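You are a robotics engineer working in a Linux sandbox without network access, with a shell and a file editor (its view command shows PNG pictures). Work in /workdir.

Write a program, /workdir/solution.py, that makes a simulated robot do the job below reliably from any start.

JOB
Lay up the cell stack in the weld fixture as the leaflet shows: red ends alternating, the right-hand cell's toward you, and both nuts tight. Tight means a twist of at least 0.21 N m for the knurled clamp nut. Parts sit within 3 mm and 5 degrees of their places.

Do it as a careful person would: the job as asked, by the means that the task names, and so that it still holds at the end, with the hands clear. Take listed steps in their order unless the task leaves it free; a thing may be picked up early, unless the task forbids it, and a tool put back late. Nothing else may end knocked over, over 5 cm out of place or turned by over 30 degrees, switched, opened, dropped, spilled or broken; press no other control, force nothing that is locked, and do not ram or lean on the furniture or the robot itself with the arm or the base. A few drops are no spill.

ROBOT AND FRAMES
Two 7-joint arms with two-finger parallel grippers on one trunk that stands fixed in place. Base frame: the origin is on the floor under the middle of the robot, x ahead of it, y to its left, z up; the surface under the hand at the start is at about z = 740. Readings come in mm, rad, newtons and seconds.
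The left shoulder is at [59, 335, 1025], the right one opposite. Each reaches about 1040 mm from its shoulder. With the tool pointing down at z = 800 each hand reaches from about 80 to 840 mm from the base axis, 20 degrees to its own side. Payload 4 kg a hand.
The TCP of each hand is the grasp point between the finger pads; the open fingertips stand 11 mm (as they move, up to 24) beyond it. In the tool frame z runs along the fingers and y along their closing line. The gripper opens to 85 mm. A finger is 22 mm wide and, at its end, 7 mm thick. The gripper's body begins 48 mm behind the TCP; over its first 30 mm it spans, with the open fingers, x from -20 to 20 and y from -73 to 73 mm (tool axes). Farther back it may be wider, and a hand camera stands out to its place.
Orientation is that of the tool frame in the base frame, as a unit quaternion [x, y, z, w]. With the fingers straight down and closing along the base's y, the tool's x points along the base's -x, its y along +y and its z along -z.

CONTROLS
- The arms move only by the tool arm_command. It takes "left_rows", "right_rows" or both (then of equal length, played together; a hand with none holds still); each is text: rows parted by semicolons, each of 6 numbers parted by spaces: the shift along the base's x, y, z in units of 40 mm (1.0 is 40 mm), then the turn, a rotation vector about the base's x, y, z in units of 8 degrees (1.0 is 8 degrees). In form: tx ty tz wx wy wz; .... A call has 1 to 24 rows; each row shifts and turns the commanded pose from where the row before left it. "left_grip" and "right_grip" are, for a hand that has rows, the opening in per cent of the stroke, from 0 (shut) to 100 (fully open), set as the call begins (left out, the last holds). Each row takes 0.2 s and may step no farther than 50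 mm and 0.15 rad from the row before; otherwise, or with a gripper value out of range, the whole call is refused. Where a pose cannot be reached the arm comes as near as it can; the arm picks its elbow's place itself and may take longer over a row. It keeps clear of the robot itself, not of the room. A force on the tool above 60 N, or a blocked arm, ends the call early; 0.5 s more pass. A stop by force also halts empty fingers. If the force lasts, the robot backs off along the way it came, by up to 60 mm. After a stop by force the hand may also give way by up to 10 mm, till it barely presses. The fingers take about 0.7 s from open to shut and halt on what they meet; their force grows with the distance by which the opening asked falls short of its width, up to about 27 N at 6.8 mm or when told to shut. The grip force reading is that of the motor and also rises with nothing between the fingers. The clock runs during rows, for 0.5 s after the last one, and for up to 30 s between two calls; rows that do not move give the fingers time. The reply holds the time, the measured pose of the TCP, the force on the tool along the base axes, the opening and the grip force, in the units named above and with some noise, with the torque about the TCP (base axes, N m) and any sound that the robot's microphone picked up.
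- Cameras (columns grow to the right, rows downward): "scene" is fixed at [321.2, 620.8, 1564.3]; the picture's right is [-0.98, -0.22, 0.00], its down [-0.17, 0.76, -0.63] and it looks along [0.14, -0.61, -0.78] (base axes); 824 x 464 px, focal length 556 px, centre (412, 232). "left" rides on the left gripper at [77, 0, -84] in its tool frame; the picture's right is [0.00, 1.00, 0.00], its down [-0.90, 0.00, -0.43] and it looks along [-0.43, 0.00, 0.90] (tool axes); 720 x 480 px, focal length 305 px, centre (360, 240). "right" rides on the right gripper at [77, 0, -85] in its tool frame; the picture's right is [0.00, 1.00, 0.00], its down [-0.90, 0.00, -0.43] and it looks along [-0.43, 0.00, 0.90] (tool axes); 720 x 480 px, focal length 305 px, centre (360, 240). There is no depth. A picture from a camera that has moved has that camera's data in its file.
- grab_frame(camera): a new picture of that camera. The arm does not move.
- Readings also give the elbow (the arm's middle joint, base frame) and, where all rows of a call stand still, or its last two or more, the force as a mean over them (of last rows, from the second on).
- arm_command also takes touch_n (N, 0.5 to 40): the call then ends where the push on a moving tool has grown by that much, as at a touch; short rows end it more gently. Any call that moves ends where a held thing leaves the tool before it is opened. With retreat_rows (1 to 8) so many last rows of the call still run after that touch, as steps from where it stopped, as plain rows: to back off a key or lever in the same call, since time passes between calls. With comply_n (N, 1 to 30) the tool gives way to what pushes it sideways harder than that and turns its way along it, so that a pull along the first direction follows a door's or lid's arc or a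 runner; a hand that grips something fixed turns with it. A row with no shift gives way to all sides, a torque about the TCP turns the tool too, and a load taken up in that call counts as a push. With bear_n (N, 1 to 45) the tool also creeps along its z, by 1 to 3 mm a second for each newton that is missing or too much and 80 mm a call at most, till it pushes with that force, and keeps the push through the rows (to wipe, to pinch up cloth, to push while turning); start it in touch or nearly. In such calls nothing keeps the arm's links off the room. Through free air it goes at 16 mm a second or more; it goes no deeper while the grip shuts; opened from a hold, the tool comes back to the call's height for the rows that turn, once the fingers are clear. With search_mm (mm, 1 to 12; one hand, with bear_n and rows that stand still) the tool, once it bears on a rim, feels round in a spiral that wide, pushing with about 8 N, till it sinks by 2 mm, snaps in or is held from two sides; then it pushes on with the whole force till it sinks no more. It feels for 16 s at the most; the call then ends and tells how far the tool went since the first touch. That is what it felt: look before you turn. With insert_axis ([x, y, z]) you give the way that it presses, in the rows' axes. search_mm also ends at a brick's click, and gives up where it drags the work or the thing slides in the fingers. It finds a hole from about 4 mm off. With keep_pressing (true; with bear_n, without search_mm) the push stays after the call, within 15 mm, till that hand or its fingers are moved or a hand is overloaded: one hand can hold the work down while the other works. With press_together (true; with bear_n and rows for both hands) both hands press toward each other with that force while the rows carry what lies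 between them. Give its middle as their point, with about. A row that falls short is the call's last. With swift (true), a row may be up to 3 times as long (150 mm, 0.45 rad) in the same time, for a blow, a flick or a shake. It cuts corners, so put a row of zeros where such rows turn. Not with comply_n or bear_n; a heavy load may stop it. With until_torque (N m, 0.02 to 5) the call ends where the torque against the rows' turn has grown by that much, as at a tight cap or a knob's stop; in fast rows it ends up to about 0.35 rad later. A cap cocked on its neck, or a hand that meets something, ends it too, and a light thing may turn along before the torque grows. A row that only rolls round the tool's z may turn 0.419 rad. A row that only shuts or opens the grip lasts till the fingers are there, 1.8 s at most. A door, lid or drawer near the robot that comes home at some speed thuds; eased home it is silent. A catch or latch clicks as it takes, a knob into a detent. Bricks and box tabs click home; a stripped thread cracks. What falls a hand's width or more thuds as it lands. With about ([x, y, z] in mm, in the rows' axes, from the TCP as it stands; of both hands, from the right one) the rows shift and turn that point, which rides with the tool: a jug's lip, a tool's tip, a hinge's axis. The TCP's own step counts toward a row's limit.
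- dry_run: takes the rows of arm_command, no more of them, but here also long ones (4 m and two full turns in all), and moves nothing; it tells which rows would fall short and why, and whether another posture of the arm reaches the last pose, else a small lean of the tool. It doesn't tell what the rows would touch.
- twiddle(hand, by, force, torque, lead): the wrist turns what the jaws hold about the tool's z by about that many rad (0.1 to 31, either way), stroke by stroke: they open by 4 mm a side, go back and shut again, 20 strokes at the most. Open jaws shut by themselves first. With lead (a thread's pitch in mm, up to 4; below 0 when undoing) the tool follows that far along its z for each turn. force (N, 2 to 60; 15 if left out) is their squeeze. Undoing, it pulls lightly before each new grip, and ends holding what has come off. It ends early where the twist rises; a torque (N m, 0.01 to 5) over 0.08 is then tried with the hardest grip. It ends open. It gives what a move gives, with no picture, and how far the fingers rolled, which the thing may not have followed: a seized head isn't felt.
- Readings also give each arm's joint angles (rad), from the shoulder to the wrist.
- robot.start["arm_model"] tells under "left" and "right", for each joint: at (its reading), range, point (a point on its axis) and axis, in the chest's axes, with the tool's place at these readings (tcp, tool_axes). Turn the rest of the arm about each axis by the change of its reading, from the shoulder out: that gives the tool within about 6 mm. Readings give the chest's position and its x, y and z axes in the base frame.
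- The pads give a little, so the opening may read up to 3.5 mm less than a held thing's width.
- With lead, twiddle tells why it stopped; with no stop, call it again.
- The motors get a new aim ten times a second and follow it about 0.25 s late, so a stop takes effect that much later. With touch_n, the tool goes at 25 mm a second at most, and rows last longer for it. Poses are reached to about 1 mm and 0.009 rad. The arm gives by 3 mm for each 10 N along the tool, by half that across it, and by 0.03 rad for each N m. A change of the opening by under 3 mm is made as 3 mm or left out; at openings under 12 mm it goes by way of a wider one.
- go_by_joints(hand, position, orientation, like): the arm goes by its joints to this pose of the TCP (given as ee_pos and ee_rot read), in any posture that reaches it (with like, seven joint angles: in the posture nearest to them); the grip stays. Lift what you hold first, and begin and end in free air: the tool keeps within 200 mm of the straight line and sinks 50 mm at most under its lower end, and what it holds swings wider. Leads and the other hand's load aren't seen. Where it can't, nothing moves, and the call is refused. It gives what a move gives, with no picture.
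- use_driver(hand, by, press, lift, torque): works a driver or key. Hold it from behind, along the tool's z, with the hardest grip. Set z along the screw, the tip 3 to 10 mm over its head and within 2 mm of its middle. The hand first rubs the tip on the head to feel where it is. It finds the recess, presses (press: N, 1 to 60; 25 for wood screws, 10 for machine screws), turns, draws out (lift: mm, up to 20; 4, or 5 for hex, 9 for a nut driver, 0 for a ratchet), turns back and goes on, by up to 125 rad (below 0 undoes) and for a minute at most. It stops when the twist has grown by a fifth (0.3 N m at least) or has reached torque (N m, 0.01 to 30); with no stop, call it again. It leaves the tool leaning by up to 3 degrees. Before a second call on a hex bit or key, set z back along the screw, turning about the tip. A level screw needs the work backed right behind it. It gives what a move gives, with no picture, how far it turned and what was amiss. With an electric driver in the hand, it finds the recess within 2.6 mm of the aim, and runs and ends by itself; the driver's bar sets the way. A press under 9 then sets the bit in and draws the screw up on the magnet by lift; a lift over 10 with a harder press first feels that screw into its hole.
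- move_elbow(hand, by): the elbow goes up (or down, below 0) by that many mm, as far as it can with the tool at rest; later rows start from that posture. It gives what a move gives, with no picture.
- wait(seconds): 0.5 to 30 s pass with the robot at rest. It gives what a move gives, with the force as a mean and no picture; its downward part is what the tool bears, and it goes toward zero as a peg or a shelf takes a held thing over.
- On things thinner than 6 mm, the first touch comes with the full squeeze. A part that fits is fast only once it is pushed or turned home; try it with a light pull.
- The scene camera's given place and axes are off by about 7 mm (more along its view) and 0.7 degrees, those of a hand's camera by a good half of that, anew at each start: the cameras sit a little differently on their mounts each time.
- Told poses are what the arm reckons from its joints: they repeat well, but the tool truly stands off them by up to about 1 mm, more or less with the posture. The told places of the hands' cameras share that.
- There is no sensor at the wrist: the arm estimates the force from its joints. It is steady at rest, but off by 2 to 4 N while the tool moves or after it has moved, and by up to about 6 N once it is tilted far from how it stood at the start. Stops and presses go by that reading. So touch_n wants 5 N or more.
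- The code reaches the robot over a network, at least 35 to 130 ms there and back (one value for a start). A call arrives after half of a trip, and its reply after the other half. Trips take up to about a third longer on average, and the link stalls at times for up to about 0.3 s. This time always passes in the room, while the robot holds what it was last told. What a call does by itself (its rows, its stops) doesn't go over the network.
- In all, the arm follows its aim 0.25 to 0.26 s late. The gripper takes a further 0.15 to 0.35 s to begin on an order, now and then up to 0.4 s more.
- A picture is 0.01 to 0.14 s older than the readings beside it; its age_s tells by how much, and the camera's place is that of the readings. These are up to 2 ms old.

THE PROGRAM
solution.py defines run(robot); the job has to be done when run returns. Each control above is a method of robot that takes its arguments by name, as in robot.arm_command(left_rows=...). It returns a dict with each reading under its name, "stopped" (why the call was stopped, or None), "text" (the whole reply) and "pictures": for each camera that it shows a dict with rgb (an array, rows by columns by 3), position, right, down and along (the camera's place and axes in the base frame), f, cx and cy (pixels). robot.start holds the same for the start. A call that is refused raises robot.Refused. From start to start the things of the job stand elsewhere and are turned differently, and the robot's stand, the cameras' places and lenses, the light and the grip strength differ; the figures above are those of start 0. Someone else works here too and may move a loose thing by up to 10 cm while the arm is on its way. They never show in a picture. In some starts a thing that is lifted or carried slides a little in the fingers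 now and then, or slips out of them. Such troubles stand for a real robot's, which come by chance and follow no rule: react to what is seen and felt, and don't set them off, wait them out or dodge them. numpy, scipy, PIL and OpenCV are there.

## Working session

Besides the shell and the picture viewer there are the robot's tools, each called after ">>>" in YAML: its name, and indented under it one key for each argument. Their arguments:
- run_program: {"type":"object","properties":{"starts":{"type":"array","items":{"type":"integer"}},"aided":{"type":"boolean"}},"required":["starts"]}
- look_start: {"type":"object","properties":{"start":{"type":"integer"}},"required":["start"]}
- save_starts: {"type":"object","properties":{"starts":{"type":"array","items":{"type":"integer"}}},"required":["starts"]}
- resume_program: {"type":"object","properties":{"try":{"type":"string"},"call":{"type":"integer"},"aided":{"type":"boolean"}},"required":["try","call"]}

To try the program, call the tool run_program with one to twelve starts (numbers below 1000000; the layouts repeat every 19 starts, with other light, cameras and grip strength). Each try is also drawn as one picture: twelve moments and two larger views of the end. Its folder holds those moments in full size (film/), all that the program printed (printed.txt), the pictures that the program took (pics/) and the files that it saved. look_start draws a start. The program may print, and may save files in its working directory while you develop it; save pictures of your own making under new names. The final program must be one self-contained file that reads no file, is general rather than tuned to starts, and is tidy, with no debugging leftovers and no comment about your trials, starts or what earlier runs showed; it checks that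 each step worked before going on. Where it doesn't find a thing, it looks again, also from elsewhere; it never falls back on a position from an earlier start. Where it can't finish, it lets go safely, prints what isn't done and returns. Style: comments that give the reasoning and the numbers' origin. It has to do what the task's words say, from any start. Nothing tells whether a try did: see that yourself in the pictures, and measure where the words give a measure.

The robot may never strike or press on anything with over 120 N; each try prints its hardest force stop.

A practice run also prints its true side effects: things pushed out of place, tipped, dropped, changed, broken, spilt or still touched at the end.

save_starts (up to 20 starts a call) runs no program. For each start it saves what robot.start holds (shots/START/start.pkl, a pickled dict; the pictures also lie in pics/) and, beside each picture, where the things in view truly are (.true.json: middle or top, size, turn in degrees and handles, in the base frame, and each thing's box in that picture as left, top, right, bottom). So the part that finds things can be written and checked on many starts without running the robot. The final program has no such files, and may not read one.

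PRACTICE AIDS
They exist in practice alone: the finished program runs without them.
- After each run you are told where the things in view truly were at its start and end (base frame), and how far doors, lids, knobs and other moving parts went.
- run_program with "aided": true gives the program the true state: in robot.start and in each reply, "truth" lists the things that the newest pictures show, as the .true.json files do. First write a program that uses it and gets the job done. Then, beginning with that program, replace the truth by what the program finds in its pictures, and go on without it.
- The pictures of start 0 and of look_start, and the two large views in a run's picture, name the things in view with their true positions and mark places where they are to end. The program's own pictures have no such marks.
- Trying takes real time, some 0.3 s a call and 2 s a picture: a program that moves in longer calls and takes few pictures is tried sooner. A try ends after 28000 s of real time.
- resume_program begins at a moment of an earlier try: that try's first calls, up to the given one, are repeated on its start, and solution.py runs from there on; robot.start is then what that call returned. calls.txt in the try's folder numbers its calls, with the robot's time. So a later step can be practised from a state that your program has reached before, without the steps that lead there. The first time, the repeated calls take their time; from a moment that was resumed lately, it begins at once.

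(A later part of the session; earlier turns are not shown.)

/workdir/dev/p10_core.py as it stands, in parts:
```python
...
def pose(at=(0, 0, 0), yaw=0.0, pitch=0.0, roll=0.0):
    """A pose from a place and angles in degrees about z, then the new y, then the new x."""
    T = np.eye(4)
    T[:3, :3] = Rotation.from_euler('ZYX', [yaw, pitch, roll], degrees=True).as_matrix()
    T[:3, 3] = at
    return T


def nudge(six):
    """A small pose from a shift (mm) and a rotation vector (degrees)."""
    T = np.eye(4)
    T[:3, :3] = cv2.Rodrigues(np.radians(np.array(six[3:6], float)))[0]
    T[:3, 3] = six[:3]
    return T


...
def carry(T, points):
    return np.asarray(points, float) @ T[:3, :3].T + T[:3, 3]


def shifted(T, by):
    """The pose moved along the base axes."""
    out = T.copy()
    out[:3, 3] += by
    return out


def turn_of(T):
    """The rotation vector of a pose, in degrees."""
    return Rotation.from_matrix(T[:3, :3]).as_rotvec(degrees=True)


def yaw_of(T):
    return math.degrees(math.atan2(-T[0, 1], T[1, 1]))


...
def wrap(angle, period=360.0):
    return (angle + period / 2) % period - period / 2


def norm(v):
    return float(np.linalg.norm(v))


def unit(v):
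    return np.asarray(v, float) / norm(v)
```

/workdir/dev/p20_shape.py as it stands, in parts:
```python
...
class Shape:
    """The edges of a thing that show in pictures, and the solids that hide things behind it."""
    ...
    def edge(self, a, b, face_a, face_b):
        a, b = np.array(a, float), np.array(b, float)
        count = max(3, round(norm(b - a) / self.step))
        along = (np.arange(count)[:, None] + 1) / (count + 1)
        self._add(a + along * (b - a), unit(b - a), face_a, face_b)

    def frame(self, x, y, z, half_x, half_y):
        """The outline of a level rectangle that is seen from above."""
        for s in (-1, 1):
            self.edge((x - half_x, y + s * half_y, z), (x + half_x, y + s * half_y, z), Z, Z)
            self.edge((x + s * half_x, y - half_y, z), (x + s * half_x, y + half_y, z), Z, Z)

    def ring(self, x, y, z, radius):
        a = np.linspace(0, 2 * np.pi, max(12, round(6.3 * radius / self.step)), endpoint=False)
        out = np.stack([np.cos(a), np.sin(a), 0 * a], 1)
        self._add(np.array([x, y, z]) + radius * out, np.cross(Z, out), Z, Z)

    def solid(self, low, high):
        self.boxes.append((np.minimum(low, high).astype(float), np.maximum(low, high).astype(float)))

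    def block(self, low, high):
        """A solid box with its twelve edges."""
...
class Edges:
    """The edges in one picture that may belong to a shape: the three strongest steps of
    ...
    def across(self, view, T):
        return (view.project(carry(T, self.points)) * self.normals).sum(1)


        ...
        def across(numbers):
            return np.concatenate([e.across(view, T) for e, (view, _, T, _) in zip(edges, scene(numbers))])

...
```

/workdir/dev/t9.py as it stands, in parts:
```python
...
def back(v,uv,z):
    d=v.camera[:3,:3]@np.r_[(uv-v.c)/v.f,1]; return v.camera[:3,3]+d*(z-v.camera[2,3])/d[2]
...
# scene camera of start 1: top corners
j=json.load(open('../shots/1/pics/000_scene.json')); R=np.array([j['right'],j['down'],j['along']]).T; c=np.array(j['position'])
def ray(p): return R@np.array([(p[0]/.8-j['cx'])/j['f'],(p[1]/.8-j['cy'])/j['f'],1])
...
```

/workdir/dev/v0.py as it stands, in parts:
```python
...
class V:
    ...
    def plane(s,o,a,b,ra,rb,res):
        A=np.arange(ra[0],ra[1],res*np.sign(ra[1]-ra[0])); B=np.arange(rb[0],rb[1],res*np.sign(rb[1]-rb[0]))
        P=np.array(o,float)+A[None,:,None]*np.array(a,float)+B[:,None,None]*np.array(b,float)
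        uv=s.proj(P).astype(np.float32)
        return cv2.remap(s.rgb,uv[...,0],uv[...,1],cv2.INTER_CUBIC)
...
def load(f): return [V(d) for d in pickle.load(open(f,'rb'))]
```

```bash
cd /workdir/dev && cat > p30_kinds.py <<'E'


# ---------------------------------------------------------------- the things of the job
# Sizes in mm, measured by fitting these shapes to close pictures. Each thing's frame is under
# the middle of its foot; in the finished stack its axes are the fixture's (x away from the
# robot, y to the left), or those turned by half a turn.

class Kind(Shape):
    """A sort of thing: its shape, and the patches of colour by which it is first spotted."""

    def __init__(self, name, count, height, period, step):
        super().__init__(step)
        self.name, self.count, self.height = name, count, height
        self.period = period        # the turn (degrees) after which it looks the same; 0: round
        self.patches = []           # (colour, points); the search starts from the very first point

    def paint(self, colour, xs, ys, z):
        self.patches.append((colour, np.array([(x, y, z) for x in xs for y in ys], float)))

    def paint_ring(self, colour, half_x, half_y, z):
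        a = np.radians(np.arange(15, 360, 30))
        self.patches.append((colour, np.c_[half_x * np.cos(a), half_y * np.sin(a), z + 0 * a]))


PITCH = 30.33           # of the cells and the separators' slots
PLATE_Y = 63.4          # the pressure plates' slots
STUD_Y = 96.0
TERMINAL_X = 55.0
FLOOR, COMB_TOP, STUD_TOP = 14.0, 62.0, 128.0


def make_fixture():
    kind = Kind('weld fixture', 1, STUD_TOP, 180, 3.0)
    kind.frame(0, 0, 13.5, 96.4, 116.4)
    kind.solid((-96.4, -116.4, 0), (96.4, 116.4, 13.5))
    for a in (-1, 1):
        # The combs' walls are upright to 58.3; above that their teeth are chamfered.
        kind.solid((a * 74.8, -80, 0), (a * 92, 80, 58.3))
        kind.solid((a * 77.3, -78, 58.3), (a * 89.5, 78, COMB_TOP))
        kind.edge((a * 92, -80, 58.3), (a * 92, 80, 58.3), a * X, a * X)
        kind.edge((a * 92, -80, FLOOR), (a * 92, 80, FLOOR), a * X, a * X)
        for b in (-1, 1):
            kind.ring(a * 86, b * 106, 14.35, 3.7)
            kind.edge((a * 74.8, b * 80, 58.3), (a * 92, b * 80, 58.3), Z, b * Y)
            kind.edge((a * 92, b * 80, FLOOR), (a * 92, b * 80, 58.3), a * X, b * Y)
            for tooth in ((2, PITCH - 2), (PITCH + 2, 59), (68, 80)):
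                for z in (FLOOR, 58.3):
                    kind.edge(*[(a * 74.8, b * y, z) for y in tooth], -a * X, -a * X)
                for y in tooth:
                    kind.edge((a * 74.8, b * y, FLOOR), (a * 74.8, b * y, 58.3), -a * X, -a * X)
        kind.rod(0, a * STUD_Y, 7, FLOOR, 104)
        kind.rod(0, a * STUD_Y, 4, 104, STUD_TOP)
        kind.ring(0, a * STUD_Y, 104, 7)
        kind.ring(0, a * STUD_Y, STUD_TOP, 3.3)
    for a in (-1, 1):
        kind.paint('cream', (a * 84,), (15, -15, 45, -45, 74, -74), COMB_TOP)
        kind.paint('slate', (-75, -55, -35, 35, 55, 75), (a * 109,), FLOOR)
        kind.paint('no slate', (-70, -45, 45, 70), (a * 124,), FLOOR)
    kind.paint('slate', (-30, 0, 30), (-50, 0, 50), FLOOR)
    return kind


def make_leaflet():
    """An A3 tent card, 424 wide, that leans back by 30 degrees from its foot line."""
    kind = Kind('leaflet', 1, 260, 360, 6.0)
    kind.edge((0, -212, 0), (0, 212, 0), Z, Z)
    for z in range(0, 260, 20):
        kind.solid((0.577 * z, -215, z), (200, 215, z + 20))
    for a in (-1, 1):
        kind.edge((0, a * 212, 0), (75, a * 212, 130), Z, Z)
        kind.paint('pale', (4,), a * np.arange(20, 210, 25), 7)
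        kind.paint('bench', (-8,), a * np.arange(20, 210, 25), 0)
        kind.paint('no pale', (5, 15), (a * 226,), 10)
    return kind


def make_sheet(name, count, thickness, height, colour):
    kind = Kind(name, count, height, 180, 2.0)
    kind.block((-80, -thickness / 2, 0), (80, thickness / 2, height))
    # Only the top edge spans the whole length when it is seen from above.
    for a in (-1, 1):
        kind.paint(colour, (a * 73, a * 77), (0,), height)
        kind.paint('no ' + colour, (a * 85, a * 90), (0,), height)
    kind.paint(colour, np.arange(-60, 61, 20), (0,), height)
    return kind


def make_cell():
    """Its x points to the red end."""
    kind = Kind('cell', 4, 92.3, 360, 2.0)
    kind.block((-73.7, -13.1, 0), (73.7, 13.1, 92.3))
    kind.frame(0, 0, 92.3, 10.2, 5.1)
    for a, colour in ((1, 'red'), (-1, 'dark')):
        kind.frame(a * TERMINAL_X, 0, 95.4, 10.2, 8.6)
        kind.solid((a * 44.9, -8.6, 92.3), (a * 65.3, 8.6, 95.4))
        kind.edge((a * 24.4, -12, 92.3), (a * 24.4, 12, 92.3), Z, Z)
        kind.paint(colour, (a * 28, a * 40.5, a * 69.5), (-8, 8), 92.3)
        kind.paint('pale', (a * 51, a * 59), (-4, 4), 95.4)
    kind.paint('pale', (-19, -8, 8, 19), (-8, 0, 8), 92.3)
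    return kind


def make_carrier():
    kind = Kind('busbar carrier', 1, 25.5, 360, 2.5)
    kind.solid((-74, -66, 0), (74, 66, 8))
    kind.solid((-14.7, -110, 0), (14.7, 110, 8))
    kind.solid((-9.5, -48, 8), (9.5, 48, 25.5))
    kind.frame(0, 0, 25.2, 9.2, 48)
    kind.frame(-30.5, -46.2, 8, 8.7, 12.15)             # the red label
    kind.frame(-TERMINAL_X, 0, 8, 13.27, 27.3)
    kind.paint('red', (-36, -25), (-54.5, -38), 8)
    kind.paint('dark', (-4, 4), (-40, -15, 15, 40), 25.5)
    kind.paint('dark', (-28, 32), (-25, 0, 25), 8)
    for a in (-1, 1):
        kind.edge((a * 74, -66, 8), (a * 74, 66, 8), Z, Z)
        kind.edge((-14.7, a * 110, 8), (14.7, a * 110, 8), Z, Z)
        kind.ring(0, a * STUD_Y, 8, 4.8)
        for b in (-1, 1):
            kind.edge((b * 14.7, a * 66, 8), (b * 74, a * 66, 8), Z, Z)
            kind.edge((b * 14.7, a * 66, 8), (b * 14.7, a * 110, 8), Z, Z)
        kind.frame(TERMINAL_X, a * PITCH, 8, 13.27, 27.3)
        kind.frame(-TERMINAL_X, a * 1.5 * PITCH, 8, 13.27, 11.85)
        kind.paint('dark', (-10, 10), (a * 78, a * 104), 8)
        kind.paint('bench', (a * TERMINAL_X,), (-45, -15, 15, 45), 4)
    return kind


def make_nut():
    kind = Kind('clamp nut', 2, 15.5, 0, 1.5)
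    kind.ring(0, 0, 14.7, 14.6)
    kind.ring(0, 0, 14.7, 4.4)
    kind.rod(0, 0, 15, 6, 14.7)
    kind.paint_ring('brass', 10, 10, 15)
    kind.paint_ring('no brass', 25, 25, 10)
    kind.paint_ring('bench', 27, 27, 8)
    return kind


def make_lug(name, colour):
    kind = Kind(name, 1, 22.2, 180, 1.2)
    kind.frame(0, 0, 2.1, 11.9, 10.4)
    kind.solid((-11.9, -10.4, 0), (11.9, 10.4, 2))
    kind.rod(0, 0, 7.9, 2.1, 20.3)
    kind.ring(0, 0, 20.3, 7.9)
    kind.ring(0, 0, 22.2, 4)
    kind.paint_ring(colour, 6.2, 6.2, 19)
    kind.paint('metal', (0,), (0,), 22.2)
    kind.paint('metal', (-9.5, 9.5), (-8, 8), 2)
    kind.paint_ring('bench', 24, 24, 6)
    return kind


def make_bridge():
    kind = Kind('bridge busbar', 3, 20, 180, 1.5)
    kind.frame(0, 0, 2.5, 12.1, 26.2)
    kind.solid((-12.1, -26.2, 0), (12.1, 26.2, 2.4))
    kind.block((-12, -8, 2.5), (12, 8, 18))
    kind.paint('orange', (0, -8, 8), (0, -4, 4), 19)
    for a in (-1, 1):
        kind.paint('metal', (-8, 0, 8), (a * 17, a * 23), 2.5)
    kind.paint_ring('bench', 24, 38, 5)
    return kind


FIXTURE, LEAFLET = make_fixture(), make_leaflet()
SEPARATOR = make_sheet('separator', 3, 3, 80, 'yellow')
PLATE = make_sheet('pressure plate', 2, 8, 84, 'pale')
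CELL, CARRIER, NUT, BRIDGE = make_cell(), make_carrier(), make_nut(), make_bridge()
RED_LUG, BLACK_LUG = make_lug('red pole lug', 'red'), make_lug('black pole lug', 'dark')
PARTS = (CELL, CARRIER, SEPARATOR, PLATE, BRIDGE, NUT, RED_LUG, BLACK_LUG)      # large ones first


def fingertip(width):
    """How far the fingertips stand beyond the TCP: the fingers swing on links 57 mm long."""
    return math.sqrt(57.15 ** 2 - (37.6 - (85 - width) / 2) ** 2) - 32


def make_fingers(width):
    """The fingers and their links at an opening, in the tool frame."""
    shape, tip, half = Shape(2.0), fingertip(width), width / 2
    shape.solid((-20, -40, -90), (20, 40, -52))
    for a in (-1, 1):
        for half_x, y0, y1, z0, z1 in ((11, half, half + 7.5, tip - 7, tip),
                                       (11, half, half + 12, tip - 41, tip - 7),
                                       (13.5, half, half + 21, tip - 46, tip - 41),
                                       (13.5, half, half + 31, tip - 62, tip - 46),
                                       (18, half / 2, 62 + width / 7, -100, tip - 58)):
            shape.solid((-half_x, a * y0, z0), (half_x, a * y1, z1))
    return shape


def make_gripper(width):
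    """The fingers with the gripper's body, the camera and the wrist."""
    shape = make_fingers(width)
    shape.solid((-55, -45, -130), (45, 45, -80))
    shape.solid((60, -25, -125), (102, 25, -80))
    shape.solid((-55, -55, -310), (88, 55, -125))
    return shape


def make_open_pads():
    """The edges of the open fingers that show their place to the hand's own camera."""
    shape = Shape(1.0)
    for a in (-1, 1):
        shape.edge((-11, a * 42.55, -24), (-11, a * 42.55, 8), -a * Y, -a * Y)
        shape.edge((-8, a * 42.55, 11), (8, a * 42.55, 11), -a * Y, -a * Y)
        shape.edge((11, a * 43.9, -26.5), (11, a * 48.8, -26.5), X, X)
        for y in (43.9, 48.8):
            shape.edge((11, a * y, -26.5), (11, a * y, 7), X, X)
    return shape
E
cat > p40_view.py <<'E'


# ---------------------------------------------------------------- pictures

BENCH_Z = 740.0

# The hand camera in the tool frame, as the task gives it.
MOUNT = pose((76.85, 0, -84.55), pitch=-25.48) @ pose(yaw=90)

# Ranges of log(red / green), log(blue / green) and log(brightest / 128), taken from samples
# of each material in pictures whose light is evened out on the green bench mat.
COLOURS = {'bench': ((-0.45, -0.12), (-0.33, -0.04), (-0.8, 0.5)),
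           'slate': ((-0.55, -0.05), (0.0, 0.45), (-0.8, 0.8)),
           'cream': ((-0.06, 0.2), (-0.3, 0.08), (0.05, 9)),
           'pale': ((-0.12, 0.18), (-0.2, 0.18), (-0.2, 9)),
           'dark': ((-0.15, 0.25), (-0.2, 0.28), (-9, 0.0)),
           'red': ((0.35, 9), (-0.2, 9), (-9, 9)),
           'orange': ((0.28, 9), (-9, -0.3), (-9, 9)),
           'yellow': ((-0.1, 0.32), (-9, -0.25), (-9, 9)),
           'brass': ((-0.08, 0.28), (-1.3, 0.0), (-0.4, 9)),
           'metal': ((-0.06, 0.85), (-1.3, 0.0), (-0.4, 9))}


class View:
    """One picture of a hand's camera."""

    def __init__(self, picture, side, width, mount_error):
        self.side, self.width = side, width
        self.f = picture['f']
        self.centre = np.array([picture['cx'], picture['cy']]) - 0.5
        self.told = pose(picture['position'])
        axes = np.transpose([picture['right'], picture['down'], picture['along']])
        self.told[:3, :3] = Rotation.from_matrix(axes).as_matrix()
        self.tool = self.told @ inv(MOUNT)
        self.correct(mount_error)
        self.image = cv2.GaussianBlur(np.asarray(picture['rgb'], np.float32), (0, 0), 0.7)
        self.size = np.array(self.image.shape[1::-1])
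        self.maps = {}
        # The mat is the only green thing; scaling it to one value takes out exposure and cast.
        some = self.image[::4, ::4].reshape(-1, 3)
        mat = some[(some[:, 1] > 1.12 * some[:, 0]) & (some[:, 1] > 1.03 * some[:, 2]) & (some[:, 1] > 40)]
        if len(mat) > 200:
            self.image *= np.float32((100, 128, 108) / np.median(mat, 0))
        self.open = np.ones(self.image.shape[:2], np.uint8)
        for low, high in make_fingers(width).boxes:
            corners = self.project(carry(self.tool, list(itertools.product(*zip(low - 1, high + 1)))))
            cv2.fillConvexPoly(self.open, cv2.convexHull(np.round(corners).astype(np.int32)), 0)

    def correct(self, mount_error):
        self.camera = self.told @ nudge(mount_error)
        self.back = inv(self.camera)

    def project(self, points):
        seen = carry(self.back, points)
        return self.centre + self.f * seen[..., :2] / np.maximum(seen[..., 2:], 1)

    def on_plane(self, pixels, z):
        """Where the rays through these pixels meet a level plane."""
        rays = np.c_[(pixels - self.centre) / self.f, np.ones(len(pixels))] @ self.camera[:3, :3].T
        return self.camera[:3, 3] + rays * (z - self.camera[2, 3]) / np.minimum(rays[:, 2:], -1e-3)

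    def read(self, image, pixels, margin=0):
        """An image's values at these pixels, 0 outside of it."""
        inside = ((pixels >= margin) & (pixels <= self.size - 1 - margin)).all(-1)
        index = (np.where(inside[..., None], pixels, 0) + 0.5).astype(np.int32)
        return image[index[..., 1], index[..., 0]] * inside

    def shows(self, points, margin=0):
        """Which points are in the picture and not behind the fingers."""
        return self.read(self.open, self.project(points), margin) > 0

    def sample(self, pixels):
        pixels = pixels.astype(np.float32)
        return cv2.remap(self.image, pixels[..., 0], pixels[..., 1], cv2.INTER_CUBIC,
                         borderMode=cv2.BORDER_REPLICATE)

    def colour(self, name):
        """How well each pixel fits a colour, from 0 to 1; 'no red' is the opposite of 'red'."""
        if name.startswith('no '):
            return 1 - self.colour(name[3:])
        if not self.maps:
            red, green, blue = cv2.split(np.log(self.image + 4))
            tones = (red - green, blue - green, np.maximum(np.maximum(red, green), blue) - math.log(132))
            for key, ranges in COLOURS.items():
                inside = [np.minimum(tone - low, high - tone) for tone, (low, high) in zip(tones, ranges)]
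                self.maps[key] = np.clip(0.5 + np.minimum.reduce(inside) / 0.08, 0, 1).astype(np.float16)
        return self.maps[name].astype(np.float32)


def colour_match(view, kind, places, yaws):
    """How well the picture's colours fit a thing at each of these places and turns: the
    geometric mean over its patches, so that one wrong patch spoils it."""
    cos, sin = np.cos(np.radians(yaws))[:, None], np.sin(np.radians(yaws))[:, None]
    total = np.zeros(len(places))
    for colour, (x, y, z) in ((colour, points.T) for colour, points in kind.patches):
        points = places[:, None] + np.stack([cos * x - sin * y, sin * x + cos * y, z + 0 * cos], -1)
        pixels = view.project(points)
        shown = view.read(view.open, pixels)
        fitting = (view.read(view.colour(colour), pixels) * shown).sum(1)
        # A patch that is out of sight counts as doubtful, not as wrong.
        total += np.log(0.05 + 0.95 * (fitting + 0.003) / (shown.sum(1) + 0.01))
    return np.exp(total / len(kind.patches))


def guesses(view, kind, z, yaws, most):
    """The likeliest upright poses of a thing with its foot at height z, by colour alone: each
    pixel of its first colour is taken for its first point, at each of the turns."""
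    colour, anchor = kind.patches[0][0], kind.patches[0][1][0]
    radius = max(np.abs(points[:, :2]).max() for _, points in kind.patches)
    grain = 4.0 if kind.count == 1 and radius > 115 else 2.0
    rows, columns = np.nonzero(view.colour(colour) * view.open > 0.4)
    spots = view.on_plane(np.c_[columns, rows], z + anchor[2])
    # Beyond 550 mm a lug is under 12 px wide, too few to tell it by.
    spots = spots[np.linalg.norm(spots - view.camera[:3, 3], axis=1) < 550]
    spots = spots[np.unique(np.round(spots[:, :2] / grain) @ (1, 1e4), return_index=True)[1]]
    places, scores = [], []
    for yaw in yaws:
        places.append(spots - carry(pose(yaw=yaw), anchor))
        scores.append(colour_match(view, kind, places[-1], np.full(len(spots), yaw)))
    places, scores, turns = np.concatenate(places), np.concatenate(scores), np.repeat(yaws, len(spots))
    found = []
    while len(found) < most and scores.max(initial=0) > 0.45:
        best = scores.argmax()
        found.append((scores[best], pose(places[best], turns[best])))
        scores[np.linalg.norm(places - places[best], axis=1) < 12] = 0
    return found
E
cat > lib.py <<'E'
import glob, os, pickle, json, time
HERE=os.path.dirname(os.path.abspath(__file__))
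for f in sorted(glob.glob(HERE+'/p[0-9]*.py')): exec(compile(open(f).read(),f,'exec'))
np.set_printoptions(precision=2,suppress=True,linewidth=170)
def save(n,im): cv2.imwrite(n,np.ascontiguousarray(im[...,::-1]))
def vs(*ims):
    w=max(i.shape[1] for i in ims); return np.vstack([np.pad(i,((0,4),(0,w-i.shape[1]),(0,0))) for i in ims])
def hs(*ims):
    w=max(i.shape[0] for i in ims); return np.hstack([np.pad(i,((0,w-i.shape[0]),(0,4),(0,0))) for i in ims])
def overlay(v,items,zoom=2,pad=None,mask=False):
    im=np.clip(v.image,0,255).astype(np.uint8)
    if mask: im[v.open==0]=im[v.open==0]//2+np.uint8([60,0,60])
    im=cv2.resize(im,None,fx=zoom,fy=zoom,interpolation=cv2.INTER_CUBIC); A=[np.zeros((0,2))]
    for shape,T,others in items:
        e=Edges(v,shape,T,2,others); uv=v.project(carry(T,e.points)); A.append(uv)
        met=(e.strength*np.exp(-.5*((e.found-e.across(v,T)[:,None])/.8)**2)).max(1,initial=0)
        for p,m in zip(uv,met): cv2.circle(im,tuple(np.round(((p+.5)*zoom-.5)*16).astype(int)),18,(0,255,0) if m>.4 else (255,0,255),-1,cv2.LINE_AA,4)
    A=np.concatenate(A)
    if pad is not None and len(A):
        lo=np.maximum(A.min(0)-pad,0).astype(int)*zoom; hi=(A.max(0)+pad).astype(int)*zoom; im=im[lo[1]:hi[1],lo[0]:hi[0]]
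    return np.ascontiguousarray(im[::-1,::-1])
def shot(n):
    st=pickle.load(open(f'{HERE}/../shots/{n}/start.pkl','rb')); T={}
    for c in ('scene','left','right'):
        for t in json.load(open(f'{HERE}/../shots/{n}/pics/000_{c}.true.json'))['things']: T[(t['name'],tuple(t['centre']))]=t
    px=[t['centre'] for t in T.values() if t['name']=='pressure plate']; F=np.array([px[0][0]-45,(px[0][1]+px[1][1])/2+261,740])
    return st,list(T.values()),F
E
cat > t10.py <<'E'
from lib import *
print(MOUNT)
ims=[]
for n in range(19):
    st,T,F=shot(n)
    for h in('left','right'):
        v=View(st['pictures'][h],h,85,np.zeros(6)); t=time.time()
        g=guesses(v,FIXTURE,740,np.arange(-20,21,4),2)
        print(n,h,[(round(s,2),(P[:3,3]-F)[:2].round(),yaw_of(P).__round__()) for s,P in g],round(time.time()-t,2), v.tool[:3,3]-st[h+'_ee_pos'])
        if n in(0,9,15): ims.append(overlay(v,[(FIXTURE,P,()) for s,P in g[:1]],1,mask=True))
save('../v/m.png',vs(hs(*ims[:2]),hs(*ims[2:4]),hs(*ims[4:])))
E
python3 t10.py
```

```text
[[  0.    -0.9   -0.43  76.85]
 [  1.     0.     0.     0.  ]
 [  0.    -0.43   0.9  -84.55]
 [  0.     0.     0.     1.  ]]
0 left [(np.float64(0.89), array([ 2., -3.]), 0), (np.float64(0.8), array([-11.,   1.]), 0)] 0.28 [-0.34  0.11  0.44]
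0 right [(np.float64(0.99), array([10., -3.]), 0), (np.float64(0.99), array([-3., -2.]), 0)] 0.29 [-0.83  0.32 -1.14]
1 left [(np.float64(0.98), array([6., 8.]), 0), (np.float64(0.97), array([-6.,  4.]), 0)] 0.3 [-0.22  0.18  0.37]
1 right [(np.float64(1.0), array([ 2., -5.]), 0), (np.float64(0.8), array([-10.,  -7.]), -4)] 0.32 [-0.5   0.58 -0.71]
2 left [(np.float64(0.94), array([-2., -6.]), -4), (np.float64(0.74), array([  6., -17.]), 8)] 0.58 [ 0.69 -0.39  0.89]
2 right [(np.float64(0.97), array([-9., -4.]), 0), (np.float64(0.97), array([ 4., -4.]), 0)] 0.6 [ 0.74 -1.23 -1.08]
3 left [(np.float64(0.97), array([-2., 13.]), 0), (np.float64(0.86), array([-12.,   5.]), 0)] 0.44 [-0.11 -0.11  0.48]
3 right [(np.float64(0.97), array([ 2., -7.]), 0), (np.float64(0.95), array([-10.,  -6.]), 0)] 0.44 [-1.    0.22 -1.01]
4 left [(np.float64(0.97), array([  0., -10.]), 0), (np.float64(0.8), array([-4.,  2.]), 8)] 0.52 [0.57 0.12 0.4 ]
4 right [(np.float64(0.97), array([-1., -2.]), 0), (np.float64(0.91), array([-17.,  -6.]), 0)] 0.43 [ 1.    0.04 -0.81]
5 left [(np.float64(0.97), array([-1., -5.]), 0), (np.float64(0.89), array([8., 3.]), 0)] 0.34 [-0.38  0.04  0.42]
5 right [(np.float64(1.0), array([0., 8.]), 0), (np.float64(0.95), array([-13.,   8.]), 0)] 0.35 [-1.13  0.88 -1.03]
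6 left [(np.float64(0.97), array([-2.,  1.]), 0), (np.float64(0.89), array([-13.,   9.]), 0)] 0.43 [-0.12  0.57  0.69]
6 right [(np.float64(1.0), array([5., 5.]), 0), (np.float64(0.96), array([-6., -2.]), 0)] 0.44 [-0.31  1.49 -1.02]
7 left [(np.float64(0.97), array([-5., -4.]), 0), (np.float64(0.81), array([  4., -13.]), 8)] 0.57 [-0.15  0.44  0.45]
7 right [(np.float64(1.0), array([  3., -12.]), 0), (np.float64(0.89), array([-7., -4.]), 0)] 0.56 [ 0.14  1.15 -1.27]
8 left [(np.float64(0.97), array([-4.,  0.]), 0), (np.float64(0.81), array([ 6., -8.]), 8)] 0.49 [ 0.02 -0.35  0.32]
8 right [(np.float64(1.0), array([ 3., -0.]), 0), (np.float64(0.81), array([  2., -14.]), -12)] 0.54 [-0.69 -0.44 -0.81]
9 left [(np.float64(0.97), array([ 6., -3.]), 0), (np.float64(0.97), array([-6., -2.]), 0)] 0.5 [0.07 0.22 0.15]
9 right [(np.float64(0.97), array([-2., -7.]), 0), (np.float64(0.81), array([-6.,  6.]), 8)] 0.47 [ 0.24  0.69 -0.67]
10 left [(np.float64(0.97), array([-5., -5.]), 0), (np.float64(0.77), array([4., 4.]), 0)] 0.38 [-0.01  0.6   0.3 ]
10 right [(np.float64(0.97), array([-11.,  -4.]), 0), (np.float64(0.92), array([-0.,  4.]), 0)] 0.43 [-0.02  0.61 -0.82]
11 left [(np.float64(0.96), array([ 8., -2.]), 0), (np.float64(0.76), array([17.,  7.]), 12)] 0.54 [0.39 0.05 0.66]
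11 right [(np.float64(1.0), array([ -4., -11.]), 0), (np.float64(0.95), array([-14.,  -2.]), 0)] 0.46 [ 0.87  0.82 -0.93]
12 left [(np.float64(0.97), array([ 0., -2.]), 0), (np.float64(0.81), array([-5.,  8.]), -4)] 0.36 [-0.23 -0.26  0.64]
12 right [(np.float64(0.99), array([-5.,  6.]), 0), (np.float64(0.81), array([ 3., -6.]), 0)] 0.37 [-0.63 -0.32 -0.54]
13 left [(np.float64(0.95), array([-2., -5.]), 0), (np.float64(0.84), array([8., 2.]), -4)] 0.37 [-0.13  0.61  0.57]
13 right [(np.float64(1.0), array([-2.,  4.]), 0), (np.float64(0.9), array([-13.,  -4.]), 0)] 0.46 [-0.24  1.19 -1.26]
14 left [(np.float64(1.0), array([-0.,  7.]), 0), (np.float64(0.76), array([-2., 19.]), 8)] 0.42 [-0.29  0.18  0.51]
14 right [(np.float64(0.97), array([-0., -9.]), 0), (np.float64(0.79), array([5., 4.]), -8)] 0.39 [-0.8   1.45 -1.12]
15 left [(np.float64(1.0), array([7., 4.]), 0), (np.float64(0.97), array([-6.,  7.]), 0)] 0.31 [-0.02 -0.53 -0.02]
15 right [(np.float64(1.0), array([-0., -0.]), 0), (np.float64(0.75), array([-5., 11.]), 8)] 0.28 [-0.13 -0.94 -1.43]
16 left [(np.float64(0.97), array([-8.,  4.]), 0), (np.float64(0.78), array([-3., 16.]), -8)] 0.38 [-0.94 -0.18 -0.33]
16 right [(np.float64(1.0), array([ 8., -8.]), 0), (np.float64(0.96), array([-5., -8.]), 0)] 0.29 [ 0.8  -0.59 -0.69]
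17 left [(np.float64(1.0), array([ 4., -4.]), 0), (np.float64(0.94), array([-9., -5.]), 0)] 0.35 [-0.06  0.14  0.35]
17 right [(np.float64(0.99), array([ 8., -8.]), 0), (np.float64(0.81), array([0., 3.]), 8)] 0.39 [ 1.04  0.22 -1.26]
18 left [(np.float64(0.97), array([ 2., -4.]), 0), (np.float64(0.79), array([9., 6.]), -4)] 0.27 [0.18 0.29 0.57]
18 right [(np.float64(1.0), array([ 2., -8.]), 0), (np.float64(0.8), array([3., 5.]), -8)] 0.25 [-0.12  0.69 -0.85]
```

```bash
cd /workdir/dev && python3 - <<'E'
s=open('p40_view.py').read()
old=s[s.index("    found = []\n"):]
new='''    found = []
    while len(found) < most and scores.max(initial=0) > 0.45:
        best = scores.argmax()
        off, turn = np.linalg.norm(places - places[best], axis=1), wrap(turns - turns[best], kind.period or 360)
        # Colours fit over a range of poses; its middle is the best guess.
        weight = np.exp((scores - scores[best]) / 0.02) * (off < 6 * grain) * (np.abs(turn) < 40)
        weight /= weight.sum()
        found.append((scores[best], pose(weight @ places, turns[best] + weight @ turn)))
        scores[off < 8 * grain] = 0
    return found
'''
open('p40_view.py','w').write(s.replace(old,new))
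E
cat > p50_hand.py <<'E'


# ---------------------------------------------------------------- the arms

class Trouble(Exception):
    """A step did not work out as it should."""


DOWN = pose(pitch=180)
WRIST = 309.5           # from the TCP back to the middle of the wrist (arm_model)
ARM = 720.0             # shoulder to wrist is 735 with the elbow straight; the rest is kept in hand
OPEN = 85.0


def stance(numbers):
    """A tool pose from its place, its lean (a level rotation vector) and its turn, in degrees."""
    return nudge([*numbers[:5], 0]) @ pose(yaw=numbers[5]) @ DOWN


class Hand:
    """One arm. Its aim is kept in the frame of its own camera's pictures, so that what is seen
    can be commanded directly, whatever the told poses are off by."""

    def __init__(self, robot, side):
        self.robot, self.side = robot, side
        self.sign = 1 if side == 'left' else -1
        self.shoulder = np.array([59, 335 * self.sign, 1025.0])
        # The last joint allows about 15 degrees of turn one way and 295 the other, mirrored.
        self.mid_yaw = 140.0 * self.sign
        self.mount_error, self.finger_error = np.zeros(6), np.zeros(3)
        self.told_error = np.zeros(3)
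        self.note(robot.start)
        self.aim = self.tool

    def note(self, reply):
        self.reply = reply
        self.width = reply[self.side + '_width']
        self.force = np.array(reply[self.side + '_wrist_force'], float)

    @property
    def tool(self):
        """The measured pose of the TCP."""
        T = pose(self.reply[self.side + '_ee_pos'] + self.told_error)
        T[:3, :3] = Rotation.from_quat(self.reply[self.side + '_ee_rot']).as_matrix()
        return T

    def numbers(self, T):
        """The inverse of stance, with the turn counted within the last joint's range."""
        axis = np.cross(-Z, T[:3, 2])
        lean = axis / max(norm(axis), 1e-9) * math.degrees(math.atan2(norm(axis), -T[2, 2]))
        yaw = yaw_of(nudge([0, 0, 0, *-lean]) @ T)
        return np.array([*T[:3, 3], *lean[:2], self.mid_yaw + wrap(yaw - self.mid_yaw)])

    def slack(self, T):
        """By how many mm a tool pose is within the arm's length."""
        return ARM - norm(T[:3, 3] - WRIST * T[:3, 2] - self.shoulder)

    def in_reach(self, T):
        """The pose leant about the TCP, wrist toward the shoulder, till the arm is long enough."""
        axis = unit(np.cross(T[:3, 2], T[:3, 3] - self.shoulder))
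        for lean in range(60):
            leant = T.copy()
            leant[:3, :3] = nudge([0, 0, 0, *axis * lean])[:3, :3] @ T[:3, :3]
            if self.slack(leant) >= 0:
                break
        return leant

    def path(self, goals, pace):
        """Poses, one for each row, from the aim through the goals. A leg starts and ends
        gently; a row is at most pace mm long, and turns by a fifth as many degrees."""
        poses = [self.aim]
        for goal in goals:
            a, b = self.numbers(poses[-1]), self.numbers(goal)
            length = max(norm(b[:3] - a[:3]), 5 * norm(b[3:] - a[3:])) / pace
            count = math.ceil(length) + (2 if length > 1.3 else 1)
            steps = np.minimum(np.minimum(np.arange(count), np.arange(count)[::-1]) + 1, 2)
            poses += [stance(a + (b - a) * share) for share in np.cumsum(steps) / steps.sum()]
        return poses

    @staticmethod
    def rows(poses):
        return ';'.join(' '.join('%.6f' % n for n in (*(b[:3, 3] - a[:3, 3]) / 40, *turn_of(b @ inv(a)) / 8))
                        for a, b in zip(poses, poses[1:]))

    def command(self, poses, width=None, **options):
        """Plays the poses as rows. Tells whether they ran to their end."""
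        if width is not None:
            options[self.side + '_grip'] = float(np.clip(100 * width / OPEN, 0, 100))
        for i in range(0, len(poses) - 1, 24):
            part = poses[i:i + 25]
            self.note(self.robot.arm_command(**{self.side + '_rows': self.rows(part)}, **options))
            self.aim = part[-1]
            if self.reply['stopped']:
                self.aim = self.tool
                return False
        return True

    def move(self, *goals, pace=40.0, width=None):
        """Goes through free air, and checks that it got there."""
        if not self.command(self.path(goals, pace), width):
            raise Trouble('the %s arm was stopped: %s' % (self.side, self.reply['stopped']))
        miss = inv(self.aim) @ self.tool
        if norm(miss[:3, 3]) > 8 or norm(turn_of(miss)) > 3:
            self.aim = self.tool
            raise Trouble('the %s arm fell short of its aim' % self.side)

    def feel(self, goal, force=7.0, pace=4.0):
        """Goes slowly toward a pose, and tells whether it touched something on the way."""
        return not self.command(self.path([goal], pace), touch_n=force)

    def grip(self, width):
        self.command([self.aim] * 2, width)

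    def allows(self, goals):
        """Asks the robot whether its joints can follow a way through these poses."""
        poses = self.path(goals, 400.0)
        return 'fall short' not in self.robot.dry_run(**{self.side + '_rows': self.rows(poses[:25])})['text']

    def picture(self):
        picture = self.robot.grab_frame(camera=self.side)['pictures'][self.side]
        view = View(picture, self.side, self.width, self.mount_error, self.finger_error)
        self.told_error = self.told_error + view.tool[:3, 3] - self.tool[:3, 3]
        self.aim = view.tool
        return view

    def overlooking(self, target, height, yaw, lean=0.0):
        """A pose from which the camera, so many mm above a point, has it in the open part of its
        picture, between the fingers and the near edge."""
        T = pose(yaw=yaw) @ pose(pitch=-lean) @ DOWN
        sight = T[:3, :3] @ MOUNT[:3, :3] @ (0, -0.25, 1)
        return self.in_reach(shifted(T, target + sight * height / sight[2] - T[:3, :3] @ MOUNT[:3, 3]))
E
python3 - <<'E'
s=open('/workdir/dev/p40_view.py').read()
s=s.replace("def __init__(self, picture, side, width, mount_error):","def __init__(self, picture, side, width, mount_error, finger_error):")
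s=s.replace("self.tool = self.told @ inv(MOUNT)\n","self.tool = self.told @ inv(MOUNT) @ pose(finger_error)\n")
open('/workdir/dev/p40_view.py','w').write(s)
E
cat > build.py <<'E'
import glob,sys
parts=sorted(glob.glob('/workdir/dev/p[0-9]*.py'))
src=''.join(open(f).read() for f in parts)
for extra in sys.argv[1:]: src+='\n\n'+open('/workdir/dev/'+extra).read()
open('/workdir/solution.py','w').write(src); compile(src,'s','exec'); print(len(src.splitlines()),'lines')
E
cat > e4.py <<'E'
import pickle
def run(robot):
    np.set_printoptions(precision=1,suppress=True,linewidth=170)
    H={s:Hand(robot,s) for s in('left','right')}
    data=[]
    g0=robot.grab_frame
    def snap(h,tag):
        p=robot.grab_frame(camera=h.side)['pictures'][h.side]
        data.append(dict(tag=tag,hand=h.side,pic=p,width=h.width,read={k:v for k,v in h.reply.items() if k not in('pictures','text')}))
        print(tag,h.side,h.numbers(h.aim),np.round(h.reply[h.side+'_joint angles'],2).tolist(),'slack',round(h.slack(h.aim)))
    def go(h,T,tag):
        try:
            if not h.allows([T]): print('not allowed',tag)
            h.move(T)
        except Trouble as e: print('TROUBLE',e)
        snap(h,tag)
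    def park(h): h.move(stance([330,h.sign*400,1050,0,0,h.sign*20]))
    best=[]
    for s,h in H.items():
        v=View(robot.start['pictures'][s],s,85,np.zeros(6),np.zeros(3))
        best+=guesses(v,FIXTURE,740,np.arange(-20,21,4),1)
    F=max(best,key=lambda b:b[0])[1]; f=F[:3,3]; print(f)
    L,R=H['left'],H['right']
    park(L)
    s=-1
    for h,front,back in((R,(-60,-290),(-260,0)),(L,(170,400),(400,200))):
        s=h.sign
        for y in front: go(h,h.overlooking(f+[-150,y,0],320,s*5,-8),'front')
        go(h,h.overlooking(f+[40,270*s,50],290,s*5,0),'rack')
        for yaw,lean,ht in((5,15,260),(90,0,260),(180,-20,260)):
            go(h,h.overlooking(f+[0,0,30],ht,s*yaw,lean),'cal')
        for y in back[::-1]: go(h,h.overlooking(f+[120,y,0],320,s*180,-22),'back')
        park(h)
    pickle.dump(data,open('data.pkl','wb'))
E
python3 build.py e4.py
```

```text
732 lines
```

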